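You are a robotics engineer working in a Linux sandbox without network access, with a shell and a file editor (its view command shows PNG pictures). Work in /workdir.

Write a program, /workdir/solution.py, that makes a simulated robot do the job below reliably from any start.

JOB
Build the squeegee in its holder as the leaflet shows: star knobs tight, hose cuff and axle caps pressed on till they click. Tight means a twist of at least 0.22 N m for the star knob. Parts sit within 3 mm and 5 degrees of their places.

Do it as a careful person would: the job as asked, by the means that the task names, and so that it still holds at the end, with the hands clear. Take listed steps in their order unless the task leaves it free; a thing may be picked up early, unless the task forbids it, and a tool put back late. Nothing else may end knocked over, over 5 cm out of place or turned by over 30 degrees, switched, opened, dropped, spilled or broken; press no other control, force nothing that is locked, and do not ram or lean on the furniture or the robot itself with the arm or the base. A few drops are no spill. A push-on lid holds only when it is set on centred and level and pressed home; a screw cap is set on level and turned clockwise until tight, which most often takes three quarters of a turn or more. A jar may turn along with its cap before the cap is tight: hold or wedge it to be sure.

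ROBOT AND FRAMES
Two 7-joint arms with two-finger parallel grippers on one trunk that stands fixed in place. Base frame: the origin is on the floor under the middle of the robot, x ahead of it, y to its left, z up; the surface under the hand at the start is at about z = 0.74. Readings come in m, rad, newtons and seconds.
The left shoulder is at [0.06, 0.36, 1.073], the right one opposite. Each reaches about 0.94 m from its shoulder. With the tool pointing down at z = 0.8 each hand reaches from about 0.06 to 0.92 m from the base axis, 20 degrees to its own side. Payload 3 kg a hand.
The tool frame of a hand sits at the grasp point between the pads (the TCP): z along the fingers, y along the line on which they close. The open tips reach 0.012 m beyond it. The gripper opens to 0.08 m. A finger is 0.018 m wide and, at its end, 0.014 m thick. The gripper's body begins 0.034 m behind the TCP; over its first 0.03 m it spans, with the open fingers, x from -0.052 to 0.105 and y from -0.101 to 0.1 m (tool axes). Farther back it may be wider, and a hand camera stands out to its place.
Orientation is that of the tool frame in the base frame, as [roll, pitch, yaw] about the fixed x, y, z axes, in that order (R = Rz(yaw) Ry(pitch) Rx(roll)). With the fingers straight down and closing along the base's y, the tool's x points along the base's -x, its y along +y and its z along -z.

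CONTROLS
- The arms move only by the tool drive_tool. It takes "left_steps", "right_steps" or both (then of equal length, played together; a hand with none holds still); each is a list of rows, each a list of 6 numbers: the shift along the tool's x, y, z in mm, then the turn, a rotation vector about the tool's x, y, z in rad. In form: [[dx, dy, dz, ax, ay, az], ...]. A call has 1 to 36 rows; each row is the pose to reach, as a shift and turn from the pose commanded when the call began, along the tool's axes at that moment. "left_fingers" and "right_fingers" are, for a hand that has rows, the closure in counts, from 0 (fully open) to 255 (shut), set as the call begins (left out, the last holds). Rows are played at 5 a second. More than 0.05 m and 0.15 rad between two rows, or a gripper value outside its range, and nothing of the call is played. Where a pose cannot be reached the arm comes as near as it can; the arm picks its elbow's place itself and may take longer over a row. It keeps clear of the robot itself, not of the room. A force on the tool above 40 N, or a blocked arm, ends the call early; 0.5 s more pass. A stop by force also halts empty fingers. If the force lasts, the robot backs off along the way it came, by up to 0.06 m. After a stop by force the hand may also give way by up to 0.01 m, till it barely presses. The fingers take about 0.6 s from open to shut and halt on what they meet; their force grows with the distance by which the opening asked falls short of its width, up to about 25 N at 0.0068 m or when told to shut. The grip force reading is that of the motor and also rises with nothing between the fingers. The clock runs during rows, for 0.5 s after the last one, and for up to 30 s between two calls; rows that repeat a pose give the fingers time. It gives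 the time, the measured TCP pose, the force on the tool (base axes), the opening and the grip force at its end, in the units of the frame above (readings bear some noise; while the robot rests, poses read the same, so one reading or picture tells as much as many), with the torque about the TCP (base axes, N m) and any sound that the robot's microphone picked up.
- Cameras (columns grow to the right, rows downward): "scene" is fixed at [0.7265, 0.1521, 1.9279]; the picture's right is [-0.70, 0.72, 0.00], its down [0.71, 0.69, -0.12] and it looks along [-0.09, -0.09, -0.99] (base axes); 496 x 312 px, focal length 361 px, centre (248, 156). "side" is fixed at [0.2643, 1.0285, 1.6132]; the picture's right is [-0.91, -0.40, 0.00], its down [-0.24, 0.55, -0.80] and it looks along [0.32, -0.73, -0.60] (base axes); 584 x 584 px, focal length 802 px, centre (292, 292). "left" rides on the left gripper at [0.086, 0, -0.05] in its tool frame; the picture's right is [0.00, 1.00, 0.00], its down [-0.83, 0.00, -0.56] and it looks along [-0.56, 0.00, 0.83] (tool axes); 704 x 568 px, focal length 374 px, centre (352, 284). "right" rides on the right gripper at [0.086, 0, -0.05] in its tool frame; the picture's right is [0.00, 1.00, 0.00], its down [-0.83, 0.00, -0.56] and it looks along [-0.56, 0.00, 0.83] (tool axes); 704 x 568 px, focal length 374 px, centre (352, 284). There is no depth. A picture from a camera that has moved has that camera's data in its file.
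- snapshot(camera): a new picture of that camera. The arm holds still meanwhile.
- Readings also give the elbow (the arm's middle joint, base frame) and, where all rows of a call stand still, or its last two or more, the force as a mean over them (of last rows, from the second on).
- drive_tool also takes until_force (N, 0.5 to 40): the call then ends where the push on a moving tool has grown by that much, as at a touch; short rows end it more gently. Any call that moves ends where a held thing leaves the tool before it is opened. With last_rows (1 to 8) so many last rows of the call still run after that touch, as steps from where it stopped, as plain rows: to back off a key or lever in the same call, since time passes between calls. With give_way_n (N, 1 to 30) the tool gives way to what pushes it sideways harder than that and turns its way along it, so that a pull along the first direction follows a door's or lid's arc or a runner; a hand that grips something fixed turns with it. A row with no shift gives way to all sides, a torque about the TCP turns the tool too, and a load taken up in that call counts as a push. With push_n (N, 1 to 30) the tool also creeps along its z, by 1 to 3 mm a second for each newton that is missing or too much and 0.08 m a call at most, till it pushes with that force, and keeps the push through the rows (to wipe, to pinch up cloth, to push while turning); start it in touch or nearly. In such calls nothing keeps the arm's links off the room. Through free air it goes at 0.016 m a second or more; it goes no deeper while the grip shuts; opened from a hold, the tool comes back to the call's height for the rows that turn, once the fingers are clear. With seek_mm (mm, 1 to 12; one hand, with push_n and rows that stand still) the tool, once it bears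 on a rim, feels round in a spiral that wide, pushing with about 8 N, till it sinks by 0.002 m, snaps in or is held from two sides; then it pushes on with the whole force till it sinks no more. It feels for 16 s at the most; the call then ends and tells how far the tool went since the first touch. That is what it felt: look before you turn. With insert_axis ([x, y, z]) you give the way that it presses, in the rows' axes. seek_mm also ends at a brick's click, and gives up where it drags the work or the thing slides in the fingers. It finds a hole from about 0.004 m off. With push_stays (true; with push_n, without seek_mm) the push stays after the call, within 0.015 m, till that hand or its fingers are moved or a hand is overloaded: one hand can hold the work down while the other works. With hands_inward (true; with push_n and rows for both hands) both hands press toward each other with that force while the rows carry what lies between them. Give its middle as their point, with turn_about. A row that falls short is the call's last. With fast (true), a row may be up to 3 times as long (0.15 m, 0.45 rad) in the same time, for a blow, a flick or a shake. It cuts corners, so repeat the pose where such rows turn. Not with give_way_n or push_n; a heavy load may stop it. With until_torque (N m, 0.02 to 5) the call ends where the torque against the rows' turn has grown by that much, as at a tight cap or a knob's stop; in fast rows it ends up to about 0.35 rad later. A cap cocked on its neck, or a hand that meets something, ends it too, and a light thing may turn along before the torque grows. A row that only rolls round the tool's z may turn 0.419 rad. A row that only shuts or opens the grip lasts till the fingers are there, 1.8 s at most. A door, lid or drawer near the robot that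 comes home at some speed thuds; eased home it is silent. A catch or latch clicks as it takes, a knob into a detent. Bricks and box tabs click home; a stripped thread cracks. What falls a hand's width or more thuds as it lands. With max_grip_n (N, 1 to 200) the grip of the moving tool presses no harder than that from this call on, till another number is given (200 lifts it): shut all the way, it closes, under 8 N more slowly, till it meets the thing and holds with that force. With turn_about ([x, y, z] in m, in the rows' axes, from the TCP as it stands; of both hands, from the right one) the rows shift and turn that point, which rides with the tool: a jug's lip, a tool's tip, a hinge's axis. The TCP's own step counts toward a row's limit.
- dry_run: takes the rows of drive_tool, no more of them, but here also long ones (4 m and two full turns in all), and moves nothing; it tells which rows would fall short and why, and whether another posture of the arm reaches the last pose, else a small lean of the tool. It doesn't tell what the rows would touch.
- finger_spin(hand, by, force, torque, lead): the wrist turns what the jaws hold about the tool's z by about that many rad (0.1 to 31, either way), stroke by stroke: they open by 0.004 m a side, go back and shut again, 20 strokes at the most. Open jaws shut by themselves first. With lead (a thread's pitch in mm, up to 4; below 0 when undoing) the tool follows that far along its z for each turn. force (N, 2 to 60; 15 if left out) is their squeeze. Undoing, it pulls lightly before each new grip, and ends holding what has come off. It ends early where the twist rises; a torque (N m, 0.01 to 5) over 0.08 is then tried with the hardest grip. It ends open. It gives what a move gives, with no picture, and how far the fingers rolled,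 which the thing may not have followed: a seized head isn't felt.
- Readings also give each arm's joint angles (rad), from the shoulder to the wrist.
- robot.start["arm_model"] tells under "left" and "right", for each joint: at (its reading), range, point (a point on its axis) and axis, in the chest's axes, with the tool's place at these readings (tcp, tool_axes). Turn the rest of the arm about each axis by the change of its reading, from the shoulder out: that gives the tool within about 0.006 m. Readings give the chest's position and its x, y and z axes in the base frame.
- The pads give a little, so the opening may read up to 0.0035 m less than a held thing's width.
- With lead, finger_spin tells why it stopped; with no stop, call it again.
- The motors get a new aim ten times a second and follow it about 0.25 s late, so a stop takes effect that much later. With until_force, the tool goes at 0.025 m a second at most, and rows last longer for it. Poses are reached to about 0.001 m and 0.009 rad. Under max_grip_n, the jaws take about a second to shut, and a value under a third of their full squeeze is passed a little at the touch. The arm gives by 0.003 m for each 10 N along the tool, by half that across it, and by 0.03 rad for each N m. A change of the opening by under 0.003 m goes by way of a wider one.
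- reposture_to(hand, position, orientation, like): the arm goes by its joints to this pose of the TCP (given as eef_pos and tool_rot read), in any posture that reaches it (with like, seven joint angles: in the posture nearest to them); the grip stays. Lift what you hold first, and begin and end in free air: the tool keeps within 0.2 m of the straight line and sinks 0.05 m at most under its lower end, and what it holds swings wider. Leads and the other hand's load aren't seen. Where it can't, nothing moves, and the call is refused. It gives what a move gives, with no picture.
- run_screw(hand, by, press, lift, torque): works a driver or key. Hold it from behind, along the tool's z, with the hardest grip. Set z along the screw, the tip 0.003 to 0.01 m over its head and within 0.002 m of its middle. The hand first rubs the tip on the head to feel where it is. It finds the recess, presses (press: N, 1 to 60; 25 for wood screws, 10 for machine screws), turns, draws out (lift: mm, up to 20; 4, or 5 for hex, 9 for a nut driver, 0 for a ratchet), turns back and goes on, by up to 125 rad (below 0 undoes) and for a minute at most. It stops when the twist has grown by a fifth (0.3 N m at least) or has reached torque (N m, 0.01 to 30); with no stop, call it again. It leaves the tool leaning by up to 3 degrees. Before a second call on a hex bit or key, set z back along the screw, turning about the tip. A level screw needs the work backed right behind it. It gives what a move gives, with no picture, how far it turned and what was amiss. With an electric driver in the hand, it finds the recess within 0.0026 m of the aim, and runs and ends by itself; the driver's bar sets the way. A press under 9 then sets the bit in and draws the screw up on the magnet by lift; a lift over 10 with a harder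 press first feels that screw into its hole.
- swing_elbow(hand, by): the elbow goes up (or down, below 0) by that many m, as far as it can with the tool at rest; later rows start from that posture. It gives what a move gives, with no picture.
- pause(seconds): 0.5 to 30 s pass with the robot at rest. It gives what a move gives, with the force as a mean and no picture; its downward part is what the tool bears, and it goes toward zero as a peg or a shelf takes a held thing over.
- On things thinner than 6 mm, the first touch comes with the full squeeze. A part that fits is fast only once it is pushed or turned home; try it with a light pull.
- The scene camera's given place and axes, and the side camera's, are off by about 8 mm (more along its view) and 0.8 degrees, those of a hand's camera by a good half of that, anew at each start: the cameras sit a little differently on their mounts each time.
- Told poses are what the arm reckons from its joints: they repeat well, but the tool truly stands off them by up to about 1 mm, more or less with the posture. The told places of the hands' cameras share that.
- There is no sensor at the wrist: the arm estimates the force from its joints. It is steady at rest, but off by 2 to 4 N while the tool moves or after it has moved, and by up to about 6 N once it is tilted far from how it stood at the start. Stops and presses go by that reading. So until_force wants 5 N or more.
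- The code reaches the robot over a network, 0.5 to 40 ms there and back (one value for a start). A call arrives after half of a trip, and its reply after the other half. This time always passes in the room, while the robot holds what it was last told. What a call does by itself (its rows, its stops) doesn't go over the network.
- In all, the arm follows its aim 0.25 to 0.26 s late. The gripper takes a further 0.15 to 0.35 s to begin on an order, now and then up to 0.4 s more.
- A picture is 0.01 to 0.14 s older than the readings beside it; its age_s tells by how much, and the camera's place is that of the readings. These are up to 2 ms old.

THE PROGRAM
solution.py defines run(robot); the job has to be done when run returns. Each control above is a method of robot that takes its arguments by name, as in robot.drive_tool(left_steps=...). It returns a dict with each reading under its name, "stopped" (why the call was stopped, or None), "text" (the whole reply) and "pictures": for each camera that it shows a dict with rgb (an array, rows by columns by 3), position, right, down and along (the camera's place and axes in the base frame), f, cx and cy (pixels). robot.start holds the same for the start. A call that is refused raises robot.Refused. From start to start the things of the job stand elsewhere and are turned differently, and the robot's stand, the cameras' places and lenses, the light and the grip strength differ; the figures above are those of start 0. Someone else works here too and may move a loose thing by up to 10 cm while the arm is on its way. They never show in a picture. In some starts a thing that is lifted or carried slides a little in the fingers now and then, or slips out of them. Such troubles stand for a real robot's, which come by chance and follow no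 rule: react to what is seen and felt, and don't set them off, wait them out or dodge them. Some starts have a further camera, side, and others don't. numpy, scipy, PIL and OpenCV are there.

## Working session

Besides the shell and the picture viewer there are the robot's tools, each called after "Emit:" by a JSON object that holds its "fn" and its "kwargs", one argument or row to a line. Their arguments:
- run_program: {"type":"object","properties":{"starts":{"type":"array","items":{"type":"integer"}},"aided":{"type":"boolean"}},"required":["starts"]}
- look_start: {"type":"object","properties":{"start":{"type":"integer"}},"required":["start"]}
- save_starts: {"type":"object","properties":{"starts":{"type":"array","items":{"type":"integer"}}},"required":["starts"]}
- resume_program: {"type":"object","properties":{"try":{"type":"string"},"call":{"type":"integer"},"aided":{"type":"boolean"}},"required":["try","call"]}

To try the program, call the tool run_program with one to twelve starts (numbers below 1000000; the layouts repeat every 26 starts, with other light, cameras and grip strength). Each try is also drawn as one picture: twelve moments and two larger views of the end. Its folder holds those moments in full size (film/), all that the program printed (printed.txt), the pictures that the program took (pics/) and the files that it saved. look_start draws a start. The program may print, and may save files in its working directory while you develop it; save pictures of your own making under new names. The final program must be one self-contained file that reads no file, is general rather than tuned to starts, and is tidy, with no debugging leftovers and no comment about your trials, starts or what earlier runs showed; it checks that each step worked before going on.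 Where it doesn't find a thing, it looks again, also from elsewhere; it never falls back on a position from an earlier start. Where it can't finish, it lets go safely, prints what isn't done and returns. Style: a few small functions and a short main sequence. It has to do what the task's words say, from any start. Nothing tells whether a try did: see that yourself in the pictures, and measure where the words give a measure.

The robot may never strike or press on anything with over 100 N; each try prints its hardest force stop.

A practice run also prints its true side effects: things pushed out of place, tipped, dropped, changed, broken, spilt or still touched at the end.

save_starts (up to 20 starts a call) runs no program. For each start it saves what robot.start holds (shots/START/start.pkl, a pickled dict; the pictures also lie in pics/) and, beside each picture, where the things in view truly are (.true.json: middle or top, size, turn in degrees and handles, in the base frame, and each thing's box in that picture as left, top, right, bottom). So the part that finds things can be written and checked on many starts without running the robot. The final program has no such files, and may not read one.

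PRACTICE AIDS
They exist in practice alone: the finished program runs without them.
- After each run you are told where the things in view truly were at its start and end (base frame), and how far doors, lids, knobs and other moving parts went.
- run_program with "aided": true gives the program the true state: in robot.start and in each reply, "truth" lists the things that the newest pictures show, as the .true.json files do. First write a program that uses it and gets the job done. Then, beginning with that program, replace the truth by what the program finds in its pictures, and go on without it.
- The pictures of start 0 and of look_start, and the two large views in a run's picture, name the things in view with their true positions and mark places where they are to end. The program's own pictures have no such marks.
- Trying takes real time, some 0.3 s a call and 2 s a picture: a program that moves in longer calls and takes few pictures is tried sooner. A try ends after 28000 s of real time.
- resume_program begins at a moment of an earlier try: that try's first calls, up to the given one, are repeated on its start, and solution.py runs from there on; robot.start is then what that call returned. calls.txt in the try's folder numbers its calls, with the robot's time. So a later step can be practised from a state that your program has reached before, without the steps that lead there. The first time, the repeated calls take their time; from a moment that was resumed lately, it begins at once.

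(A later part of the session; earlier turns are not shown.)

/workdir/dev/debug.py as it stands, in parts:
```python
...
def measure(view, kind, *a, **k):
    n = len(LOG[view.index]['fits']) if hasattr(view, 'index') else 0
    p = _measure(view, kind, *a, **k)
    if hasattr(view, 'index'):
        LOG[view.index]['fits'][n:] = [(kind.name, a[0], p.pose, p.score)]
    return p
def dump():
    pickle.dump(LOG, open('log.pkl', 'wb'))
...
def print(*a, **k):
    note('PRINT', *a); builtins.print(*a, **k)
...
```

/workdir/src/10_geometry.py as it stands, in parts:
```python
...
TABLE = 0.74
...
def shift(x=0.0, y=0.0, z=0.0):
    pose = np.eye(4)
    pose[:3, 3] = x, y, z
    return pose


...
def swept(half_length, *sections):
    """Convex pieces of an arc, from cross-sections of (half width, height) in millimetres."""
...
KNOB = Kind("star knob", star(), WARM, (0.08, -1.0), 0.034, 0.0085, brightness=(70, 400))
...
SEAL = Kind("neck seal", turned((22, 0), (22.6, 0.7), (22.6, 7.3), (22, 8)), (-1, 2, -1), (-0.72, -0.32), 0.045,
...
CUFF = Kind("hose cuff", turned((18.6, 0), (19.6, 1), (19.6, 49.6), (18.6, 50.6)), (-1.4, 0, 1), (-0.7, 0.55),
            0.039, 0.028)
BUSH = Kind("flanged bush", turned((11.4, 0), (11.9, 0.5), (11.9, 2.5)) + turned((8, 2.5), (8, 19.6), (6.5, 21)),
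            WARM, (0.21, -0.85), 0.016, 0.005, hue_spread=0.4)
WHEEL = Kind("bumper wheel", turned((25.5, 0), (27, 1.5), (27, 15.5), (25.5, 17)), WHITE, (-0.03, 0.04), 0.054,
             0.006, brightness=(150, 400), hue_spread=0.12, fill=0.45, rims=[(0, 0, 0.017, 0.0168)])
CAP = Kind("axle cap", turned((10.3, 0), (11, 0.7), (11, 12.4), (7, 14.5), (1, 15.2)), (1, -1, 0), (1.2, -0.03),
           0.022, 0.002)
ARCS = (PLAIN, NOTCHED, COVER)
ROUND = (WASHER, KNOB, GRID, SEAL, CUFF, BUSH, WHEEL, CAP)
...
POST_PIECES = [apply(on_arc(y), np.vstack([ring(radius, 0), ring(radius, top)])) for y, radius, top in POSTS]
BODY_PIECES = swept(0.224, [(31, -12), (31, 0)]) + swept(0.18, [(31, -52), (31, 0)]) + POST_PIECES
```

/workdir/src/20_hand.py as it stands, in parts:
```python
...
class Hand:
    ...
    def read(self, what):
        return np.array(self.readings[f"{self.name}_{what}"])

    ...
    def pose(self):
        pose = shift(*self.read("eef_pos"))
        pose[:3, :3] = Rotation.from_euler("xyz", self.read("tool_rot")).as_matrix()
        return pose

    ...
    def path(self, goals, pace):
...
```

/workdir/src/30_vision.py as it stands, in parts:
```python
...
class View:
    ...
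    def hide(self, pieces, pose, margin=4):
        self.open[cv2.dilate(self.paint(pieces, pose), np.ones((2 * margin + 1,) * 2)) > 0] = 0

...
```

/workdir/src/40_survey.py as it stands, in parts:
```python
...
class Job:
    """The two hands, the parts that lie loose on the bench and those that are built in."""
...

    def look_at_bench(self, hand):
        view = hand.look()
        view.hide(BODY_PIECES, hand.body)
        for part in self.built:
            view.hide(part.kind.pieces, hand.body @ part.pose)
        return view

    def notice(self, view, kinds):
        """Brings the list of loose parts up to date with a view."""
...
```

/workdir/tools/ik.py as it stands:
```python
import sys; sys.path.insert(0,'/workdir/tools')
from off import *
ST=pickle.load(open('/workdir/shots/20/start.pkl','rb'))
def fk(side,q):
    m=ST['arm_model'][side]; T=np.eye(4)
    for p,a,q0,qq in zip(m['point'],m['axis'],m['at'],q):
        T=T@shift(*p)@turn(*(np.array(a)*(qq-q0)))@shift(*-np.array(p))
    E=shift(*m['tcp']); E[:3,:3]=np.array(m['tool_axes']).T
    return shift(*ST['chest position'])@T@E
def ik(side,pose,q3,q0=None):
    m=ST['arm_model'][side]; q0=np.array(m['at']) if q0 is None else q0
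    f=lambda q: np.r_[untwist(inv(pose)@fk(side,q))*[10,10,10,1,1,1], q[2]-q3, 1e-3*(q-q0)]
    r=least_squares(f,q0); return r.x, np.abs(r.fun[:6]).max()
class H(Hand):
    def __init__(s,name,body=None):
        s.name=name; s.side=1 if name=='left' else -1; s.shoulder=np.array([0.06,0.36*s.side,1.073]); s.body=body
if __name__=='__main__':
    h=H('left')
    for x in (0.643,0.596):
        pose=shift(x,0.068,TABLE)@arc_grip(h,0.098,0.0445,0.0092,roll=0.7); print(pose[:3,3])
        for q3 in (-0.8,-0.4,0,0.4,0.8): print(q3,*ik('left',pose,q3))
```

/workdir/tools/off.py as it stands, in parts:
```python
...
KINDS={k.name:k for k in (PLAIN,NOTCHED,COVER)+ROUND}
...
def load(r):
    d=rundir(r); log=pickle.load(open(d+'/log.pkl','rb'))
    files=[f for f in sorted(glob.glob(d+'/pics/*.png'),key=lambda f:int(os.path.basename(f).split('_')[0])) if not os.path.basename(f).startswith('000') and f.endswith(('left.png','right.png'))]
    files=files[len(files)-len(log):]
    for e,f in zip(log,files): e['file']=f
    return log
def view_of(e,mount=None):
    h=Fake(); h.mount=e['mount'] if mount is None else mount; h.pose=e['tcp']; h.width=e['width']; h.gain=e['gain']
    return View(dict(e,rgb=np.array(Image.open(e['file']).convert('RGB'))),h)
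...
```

View /workdir/shots/17/pics/000_scene.png

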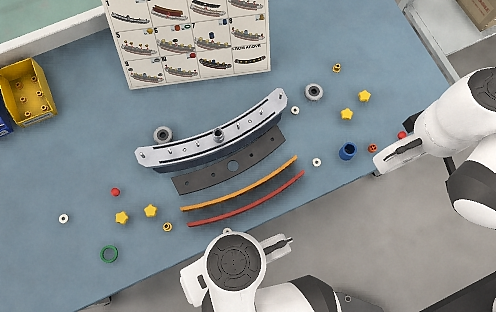

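```bash
cd /workdir && python3 - <<'E'
def sub(f,a,b,n=1):
    s=open(f).read(); assert s.count(a)>=1,(f,a); open(f,'w').write(s.replace(a,b) if n==0 else s.replace(a,b,n))
g='src/10_geometry.py'
sub(g,'''BODY_PIECES = swept(0.224, [(31, -12), (31, 0)]) + swept(0.18, [(31, -52), (31, 0)]) + POST_PIECES''',
'''BODY_PIECES = (swept(0.21, [(30.5, -16), (30.5, 0)]) + swept(0.223, [(18, -16), (18, 0)])
               + swept(0.186, [(38, -52), (38, -46), (25, -16)]) + POST_PIECES)''')
E
cat > tools/surv.py <<'E'
"""replays the survey's scans of runs offline and compares with the truth"""
import sys; sys.path.insert(0,'/workdir/tools')
from ik import *
def truth(layout):
    things={}
    for f in glob.glob(f'/workdir/shots/{layout}/pics/*.true.json'):
        for x in json.load(open(f))['things']: things[(x['name'],*np.round(x['centre'][:2],3))]=x
    return list(things.values())
def replay(d):
    log=load(d); job=Job.__new__(Job); job.loose=[]; job.built=[]; job.clutter=[]; job.tried=[]; job.hands=[H('left'),H('right')]; views=[]
    for e in log:
        if e['tag']!='look_at_bench': continue
        h=job.hands[e['cam']=='right']; h.body=e['body']; v=view_of(e); v.hide(BODY_PIECES,h.body); job.notice(v,ROUND); views.append(v)
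        if hasattr(job,'note_clutter'): job.note_clutter(v,h)
        if len(views)==4: break
    return job,views
COUNT={WASHER:4,KNOB:4,GRID:1,SEAL:1,CUFF:1,BUSH:2,WHEEL:2,CAP:2}
if __name__=='__main__':
    for d in sys.argv[1:]:
        layout=int(d.split('start')[1])%26; job,views=replay(os.path.abspath(d)); out=[]; errs=[]
        for t in truth(layout):
            k=KINDS[t['name']]
            if k in ARCS: continue
            e=min([np.hypot(*(p.pose[:2,3]-t['centre'][:2])) for p in job.loose if p.kind is k],default=1)
            if e>0.006:
                sc=[round(float(measure(v,k,shift(*t['centre'][:2],TABLE)).score),2) for v in views]
                out.append((k.name.split()[-1],t['centre'][:2],sc))
            else: errs.append(e)
        cnt={k.name.split()[-1]:sum(p.kind is k for p in job.loose)-n for k,n in COUNT.items()}
        print(layout,len(job.loose),{k:v for k,v in cnt.items() if v},out,'err %.1f'%(max(errs)*1000),'min',sorted((round(float(p.score),2),p.kind.name.split()[-1]) for p in job.loose)[:2])
        pickle.dump(([h.body for h in job.hands],[(p.kind.name,p.pose,p.score) for p in job.loose],job.clutter),open(f'/workdir/dev/layout_{layout}.pkl','wb'))
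E
time python3 tools/surv.py runs/020_*
```

```text
0 17 {} [] err 2.2 min [(0.53, 'cap'), (0.55, 'knob')]
12 16 {'cuff': -1} [] err 1.5 min [(0.56, 'bush'), (0.58, 'knob')]
19 16 {'washer': -1} [('washer', [0.62, -0.048], [0.38, 0.0, 0.0, 0.0])] err 1.7 min [(0.46, 'knob'), (0.51, 'knob')]
20 17 {} [] err 2.4 min [(0.56, 'bush'), (0.58, 'cap')]
22 17 {} [] err 1.3 min [(0.53, 'grid'), (0.54, 'washer')]
24 17 {} [] err 2.4 min [(0.53, 'washer'), (0.58, 'knob')]
25 16 {'bush': -1} [('bush', [0.804, 0.434], [0.0, 0.0, 0.85, 0.31])] err 3.4 min [(0.46, 'cuff'), (0.54, 'washer')]
3 17 {} [] err 3.5 min [(0.5, 'washer'), (0.56, 'washer')]
4 16 {'knob': -1} [] err 1.4 min [(0.54, 'washer'), (0.63, 'bush')]
6 15 {'knob': -1, 'cap': -1} [('knob', [0.828, 0.396], [0.0, 0.0, 0.81, 0.1])] err 2.3 min [(0.5, 'seal'), (0.53, 'grid')]
8 16 {'grid': -1} [('grid', [0.735, -0.273], [0.42, 0.68, 0.0, 0.0])] err 2.1 min [(0.53, 'knob'), (0.53, 'wheel')]
9 17 {} [] err 4.0 min [(0.47, 'knob'), (0.5, 'wheel')]
real	1m27.144s
user	1m13.117s
sys	0m7.948s
```

```bash
cd /workdir && ls && wc -l src/*.py dev/debug.py
```

```text
__pycache__
build.sh
dev
pics
res.sh
runs
shots
solution.py
src
start0
tools
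  186 src/10_geometry.py
  145 src/20_hand.py
  328 src/30_vision.py
  113 src/40_survey.py
  115 src/45_plan.py
   39 src/48_check.py
   96 src/50_arcs.py
  124 src/60_round.py
   69 src/80_run.py
  111 dev/debug.py
 1326 total
[15:25] shuffle drive (pads rubbing) rocks the body, slow. Roll-only strokes with lean: tilt torque .6-1 Nm, 3.9 s/stroke, no real-time gain. Sim is ~3-5x slower than sim time once a knob is on. Keep cone strokes. Knob can slide 3 mm/tilt 5deg in fingers (still went on).
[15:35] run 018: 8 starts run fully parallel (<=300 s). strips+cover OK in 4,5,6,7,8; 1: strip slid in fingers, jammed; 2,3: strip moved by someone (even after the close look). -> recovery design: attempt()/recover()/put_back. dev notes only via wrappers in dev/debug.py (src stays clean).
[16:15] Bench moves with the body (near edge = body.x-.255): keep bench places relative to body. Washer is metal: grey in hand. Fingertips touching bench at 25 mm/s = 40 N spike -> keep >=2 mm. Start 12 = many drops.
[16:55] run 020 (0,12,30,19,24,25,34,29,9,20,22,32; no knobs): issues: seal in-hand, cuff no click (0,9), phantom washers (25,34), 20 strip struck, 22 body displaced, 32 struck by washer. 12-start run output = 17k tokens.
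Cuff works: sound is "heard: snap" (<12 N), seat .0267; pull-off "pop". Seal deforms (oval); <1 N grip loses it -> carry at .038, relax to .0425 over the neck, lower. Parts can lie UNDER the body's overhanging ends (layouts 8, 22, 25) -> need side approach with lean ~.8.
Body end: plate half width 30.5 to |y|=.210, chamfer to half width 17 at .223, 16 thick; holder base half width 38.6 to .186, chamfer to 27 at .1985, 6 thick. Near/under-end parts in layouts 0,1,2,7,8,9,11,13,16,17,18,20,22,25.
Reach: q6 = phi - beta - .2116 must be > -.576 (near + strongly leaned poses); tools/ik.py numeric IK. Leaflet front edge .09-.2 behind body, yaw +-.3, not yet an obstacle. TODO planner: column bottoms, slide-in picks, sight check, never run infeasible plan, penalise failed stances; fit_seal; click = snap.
```

```bash
cd /workdir && cat src/10_geometry.py src/20_hand.py
```

```text
"""Builds the squeegee in its holder, step by step as the leaflet shows.

Each hand first calibrates its camera on the slots of the squeegee body. Each part is then
found by its colour, measured by fitting its outline, measured again in the fingers, set on
with a guarded move and checked. The tool leans away from the shoulder to gain reach.
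Lengths are in metres and angles in radians; a pose is a 4 x 4 matrix in the base frame.
"""
from contextlib import suppress
from dataclasses import dataclass, field, replace

import cv2
import numpy as np
from scipy.optimize import least_squares
from scipy.spatial.transform import Rotation

TABLE = 0.74
PLATE = 0.052               # top of the body over the bench
ARC = 0.6                   # radius of the body, the strips and the cover
SLOT_OFFSET, SLOT_HALF_WIDTH, SLOT_END = 0.022, 0.0032, 0.1727
STUDS, AXLES = (0.135, 0.06, -0.06, -0.135), (0.205, -0.205)
STUD_TOP, AXLE_TOP, NECK_TOP = 0.0345, 0.0315, 0.047     # over the top of the body
STROKE = 2 * np.pi / 5      # from one lobe of a knob to the next
LEAD = 0.00125 / 2 / np.pi  # how far a knob sinks for each radian
TIGHT = 0.4                 # N m: the 0.22 asked for, and the error of the reading
WRIST_REACH = 0.713
TRAVEL = 0.93               # height of the TCP between places


class Setback(Exception):
    """A step did not go as planned."""


# ---------------------------------------------------------------- poses

def shift(x=0.0, y=0.0, z=0.0):
    pose = np.eye(4)
    pose[:3, 3] = x, y, z
    return pose


def turn(x=0.0, y=0.0, z=0.0):
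    pose = np.eye(4)
    pose[:3, :3] = Rotation.from_rotvec([x, y, z]).as_matrix()
    return pose


def twist(step):
    return shift(*step[:3]) @ turn(*step[3:])


def untwist(pose):
    return np.r_[pose[:3, 3], Rotation.from_matrix(pose[:3, :3]).as_rotvec()]


def apply(pose, points):
    return np.asarray(points) @ pose[:3, :3].T + pose[:3, 3]


inv = np.linalg.inv
DOWN = np.diag([-1.0, 1.0, -1.0, 1.0])


def tool(position, yaw, lean=0.0, roll=0.0):
    """A tool pose. At yaw 0 the camera is on the robot's side; a lean lifts the camera."""
    return shift(*position) @ turn(z=yaw) @ turn(y=lean) @ turn(x=roll) @ DOWN


def raised(pose, by):
    return shift(z=by) @ pose


def at_height(pose, z):
    return raised(pose, z - pose[2, 3])


def heading(pose):
    return np.arctan2(pose[1, 0], pose[0, 0])


def distance(a, b):
    return np.linalg.norm(a[:3, 3] - b[:3, 3])


def sag(y):
    """How far the arc runs ahead of its middle at y."""
    return ARC - np.sqrt(ARC ** 2 - np.square(y))


def on_arc(y, z=0.0, x=0.0):
    return shift(sag(y) + x, y, z)


def slid(pose, by):
    """The pose of an arc that has slid along itself."""
    return pose @ shift(ARC) @ turn(z=by / ARC) @ shift(-ARC)


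# ---------------------------------------------------------------- parts

def ring(radius, z, count=32, lobes=0.0):
    angle = np.linspace(0, 2 * np.pi, count, endpoint=False)
    radius = radius + lobes * np.cos(5 * angle)
    return np.c_[radius * np.cos(angle), radius * np.sin(angle), np.full(count, z)]


def turned(*profile):
    """A convex turned piece, from (radius, height) pairs in millimetres."""
    return [np.vstack([ring(r / 1000, z / 1000) for r, z in profile])]


def swept(half_length, *sections):
    """Convex pieces of an arc, from cross-sections of (half width, height) in millimetres."""
    pieces, stations = [], np.linspace(-half_length, half_length, 19)
    for section in sections:
        cuts = [[(sag(y) + side * w / 1000, y, z / 1000) for w, z in section for side in (-1, 1)]
                for y in stations]
        pieces += [np.array(a + b) for a, b in zip(cuts, cuts[1:])]
    return pieces


def star():
    """Convex pieces of the star knob: its hub and the wedges of its five-lobed head."""
    rings = [ring(r / 1000, z / 1000, 40, 0.00175) for r, z in ((14.9, 13.8), (15.7, 14.7), (15.7, 24), (13.7, 26))]
    wedges = [np.array([r[j] for r in rings for j in (i - 1, i)] + [(0, 0, 0.0138), (0, 0, 0.026)])
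              for i in range(40)]
    return wedges + turned((8.2, 0), (9.2, 1), (9.2, 14))


@dataclass(eq=False)
class Kind:
    name: str
    pieces: list
    contrast: tuple         # weights of R, G and B in which the part outshines its background
    hue: tuple              # log(R/G) and log(B/G) under the bench's white balance
    grip_width: float
    grip_height: float = 0.002                  # of the fingertips over the part's foot
    brightness: tuple = (25, 400)
    hue_spread: float = 0.3
    fill: float = 0.6                           # least share of its outline that has this colour
    rims: list = field(default_factory=list)    # dark holes in the top, as (x, y, z, radius)
    shut: float = 0.0                           # the opening that is asked for to hold it

    def __post_init__(self):
        corners = np.vstack(self.pieces)
        self.height = corners[:, 2].max()
        self.radius = np.linalg.norm(corners[:, :2], axis=1).max()


@dataclass(eq=False)
class Part:
    kind: Kind
    pose: np.ndarray
    score: float = 0.0


WARM, WHITE = (1, 0, -1), (1, 0, 0)
STRIP = swept(0.17, [(1.4, 0), (2.2, 1), (2.2, 40)], [(4.8, 40), (4.8, 48.2), (4, 49)])
PLAIN = Kind("plain rubber strip", STRIP, (1, -1, 0), (0.85, -0.05), 0.0096)
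NOTCHED = Kind("notched rubber strip", STRIP, (0, 1, -1), (0.41, -0.87), 0.0096)
COVER = Kind("clamp cover", swept(0.168, [(27.5, 0), (27.5, 9)]), (0, 0, -1), (-0.04, 0.09), 0.055,
             brightness=(40, 125), hue_spread=0.12)
WASHER = Kind("thick washer", turned((11.5, 0), (12.15, 0.6), (12.15, 7.4), (11.5, 8)), (2, 0, -1.3), (-0.02, 0.03),
              0.024, brightness=(175, 400), hue_spread=0.11)
KNOB = Kind("star knob", star(), WARM, (0.08, -1.0), 0.034, 0.0085, brightness=(70, 400))
GRID = Kind("debris grid", turned((11, 0), (11, 17.4), (10.4, 18)), WARM, (0.8, -0.75), 0.022, 0.0105, fill=0.45)
SEAL = Kind("neck seal", turned((22, 0), (22.6, 0.7), (22.6, 7.3), (22, 8)), (-1, 2, -1), (-0.72, -0.32), 0.045,
            hue_spread=0.45, fill=0.45, shut=0.0415)
CUFF = Kind("hose cuff", turned((18.6, 0), (19.6, 1), (19.6, 49.6), (18.6, 50.6)), (-1.4, 0, 1), (-0.7, 0.55),
            0.039, 0.028)
BUSH = Kind("flanged bush", turned((11.4, 0), (11.9, 0.5), (11.9, 2.5)) + turned((8, 2.5), (8, 19.6), (6.5, 21)),
            WARM, (0.21, -0.85), 0.016, 0.005, hue_spread=0.4)
WHEEL = Kind("bumper wheel", turned((25.5, 0), (27, 1.5), (27, 15.5), (25.5, 17)), WHITE, (-0.03, 0.04), 0.054,
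             0.006, brightness=(150, 400), hue_spread=0.12, fill=0.45, rims=[(0, 0, 0.017, 0.0168)])
CAP = Kind("axle cap", turned((10.3, 0), (11, 0.7), (11, 12.4), (7, 14.5), (1, 15.2)), (1, -1, 0), (1.2, -0.03),
           0.022, 0.002)
ARCS = (PLAIN, NOTCHED, COVER)
ROUND = (WASHER, KNOB, GRID, SEAL, CUFF, BUSH, WHEEL, CAP)
# What still shows of a part that is sunk into the body, and the part that marks another's post.
SHOWING = {PLAIN: STRIP[18:], NOTCHED: STRIP[18:], GRID: turned((11, 12), (11, 17.4), (10.4, 18))}
GUIDES = {KNOB: WASHER, CUFF: SEAL, WHEEL: BUSH, CAP: WHEEL}

PINS, PIN_RADIUS = (0.1, -0.1), 0.0035
POSTS = [(0, 0.015, NECK_TOP), *((y, 0.004, STUD_TOP) for y in STUDS), *((y, 0.004, AXLE_TOP) for y in AXLES)]
POST_PIECES = [apply(on_arc(y), np.vstack([ring(radius, 0), ring(radius, top)])) for y, radius, top in POSTS]
BODY_PIECES = (swept(0.21, [(30.5, -16), (30.5, 0)]) + swept(0.223, [(18, -16), (18, 0)])
               + swept(0.186, [(38, -52), (38, -46), (25, -16)]) + POST_PIECES)


# ---------------------------------------------------------------- moving

class Hand:
    """One arm with its gripper and camera. Both hands share one dict of readings."""

    def __init__(self, robot, name, readings):
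        self.robot, self.name, self.readings = robot, name, readings
        self.side = 1 if name == "left" else -1
        model = robot.start["arm_model"][name]
        self.shoulder = np.add(readings["chest position"], model["point"][0])
        self.aim = self.pose
        self.mount = np.zeros(6)        # true place of the camera, from its told place
        self.body = None                # the squeegee body as this hand sees it
        self.gain = bench_gain(robot.start["pictures"][name])
        self.source = None              # the pose in which it took what it holds
        self.clicked = False

    def read(self, what):
        return np.array(self.readings[f"{self.name}_{what}"])

    @property
    def pose(self):
        pose = shift(*self.read("eef_pos"))
        pose[:3, :3] = Rotation.from_euler("xyz", self.read("tool_rot")).as_matrix()
        return pose

    @property
    def width(self):
        return float(self.read("gripper_width"))

    def bearing(self, position):
        return np.arctan2(position[1] - self.shoulder[1], position[0] - self.shoulder[0])

    def facing(self, position):
        """The yaw that puts the camera on the far side of the hand."""
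        return self.bearing(position) - self.side * np.pi

    def angles(self, pose):
        """Position, tilt vector and yaw of a tool pose, the yaw within the wrist's travel."""
        axis = np.cross([0, 0, -1], pose[:3, 2])
        sine = np.linalg.norm(axis)
        tilt = axis * np.arctan2(sine, -pose[2, 2]) / max(sine, 1e-12)
        middle = self.bearing(pose[:3, 3]) - self.side * 0.8
        yaw = heading(turn(*-tilt) @ pose @ DOWN)
        return np.r_[pose[:3, 3], tilt, middle + (yaw - middle + np.pi) % (2 * np.pi) - np.pi]

    def reaches(self, *poses):
        for pose in poses:
            span = self.shoulder - apply(pose, [0, 0, -0.207])
            along = span @ pose[:3, 2]
            across = np.linalg.norm(span - along * pose[:3, 2]) - 0.088
            wrist = self.side * (self.angles(pose)[6] - self.bearing(pose[:3, 3]))
            if np.hypot(along, across) > WRIST_REACH or not -3.52 < wrist < 1.9:
                return False
        return True

    def play(self, poses, width=None, **options):
        """Plays one row for each pose. Returns why the call ended early, or None."""
        rows = [untwist(inv(self.aim) @ pose) * [1000, 1000, 1000, 1, 1, 1] for pose in poses]
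        options[self.name + "_steps"] = np.round(rows, 5).tolist()
        if width is not None:
            options[self.name + "_fingers"] = int(np.clip(round(255 * (1 - width / 0.08)), 0, 255))
        try:
            reply = self.robot.drive_tool(**options)
        except self.robot.Refused as refusal:
            raise Setback(f"a move was refused: {refusal}") from refusal
        self.readings.update(reply)
        self.clicked |= "click" in reply["text"]
        short = "out of reach" if "out of reach" in reply["text"] else None
        ended = reply["stopped"] or short
        self.aim = self.pose if ended else poses[-1]
        return ended

    def path(self, goals, pace):
        poses, start = [], self.angles(self.aim)
        for goal in map(self.angles, goals):
            step = goal - start
            swing = np.linalg.norm(step[3:6]) + abs(step[6])
            count = int(max(np.linalg.norm(step[:3]) / pace, swing / 0.14)) + 1
            for q in np.linspace(start, goal, count + 1)[1:]:
                poses.append(shift(*q[:3]) @ turn(*q[3:6]) @ turn(z=q[6]) @ DOWN)
            start = goal
        return poses

    def go(self, *goals, width=None, pace=0.045, settle=2):
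        """Moves through free air by way of the goals."""
        poses = self.path(goals, pace)
        poses += poses[-1:] * settle
        while poses:
            swings = [np.linalg.norm(untwist(inv(self.aim) @ pose)[3:]) for pose in poses[:36]]
            count = next((i for i, swing in enumerate(swings) if swing > 2.8), len(swings))
            ended = self.play(poses[:count], width)
            if ended:
                raise Setback(f"the {self.name} hand was stopped: {ended}")
            poses, width = poses[count:], None
        if settle and distance(self.pose, self.aim) > 0.001:
            self.aim = self.pose

    def trim(self, goal, width=None):
        """Moves to the goal and takes up what the arm leaves of the way."""
        self.go(goal, width=width)
        miss = untwist(inv(self.pose) @ goal)
        if np.linalg.norm(miss[:3]) > 0.0004 or np.linalg.norm(miss[3:]) > 0.004:
            self.play([self.aim @ twist(miss)] * 2)

    def travel(self, goal, width=None, height=TRAVEL, pace=0.045):
        """Goes up, across and down to the goal."""
        up = at_height(self.aim, max(height, self.aim[2, 3]))
        self.go(up, at_height(goal, max(height, goal[2, 3])), goal, width=width, pace=pace)

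    def feel(self, *goals, force=6, pace=0.004):
        """Moves gently by way of the goals. Returns whether it met something."""
        poses = self.path(goals, pace)
        return bool(self.play(poses[:35] + poses[-1:], until_force=force))

    def seek(self, force=10):
        """Presses down and feels round for the way in. Returns whether it found one."""
        ended = self.play([self.aim] * 2, push_n=force, seek_mm=4, insert_axis=(-self.aim[2, :3]).tolist())
        self.aim = self.pose
        return bool(ended)

    def grip(self, width, squeeze=200):
        self.play([self.aim], width, max_grip_n=squeeze)

    def take(self, kind, squeeze=200):
        """Shuts the fingers on a part and checks that they hold it."""
        self.grip(kind.shut, squeeze)
        if not -0.005 < self.width - kind.grip_width < 0.006:
            raise Setback(f"the fingers missed the {kind.name}")
        self.source, self.clicked = self.aim, False

    def let_go(self, play=0.008):
        self.grip(self.width + play)
        self.source = None
        self.go(raised(self.aim, 0.05))

    def look(self):
        return View(self.robot.snapshot(camera=self.name)["pictures"][self.name], self)

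    def park(self):
        rest = np.r_[self.shoulder[:2] + [0.45, self.side * 0.1], 1.02]
        if distance(self.aim, shift(*rest)) > 0.01:
            self.travel(tool(rest, -self.side * 2.6, 0.2))
```

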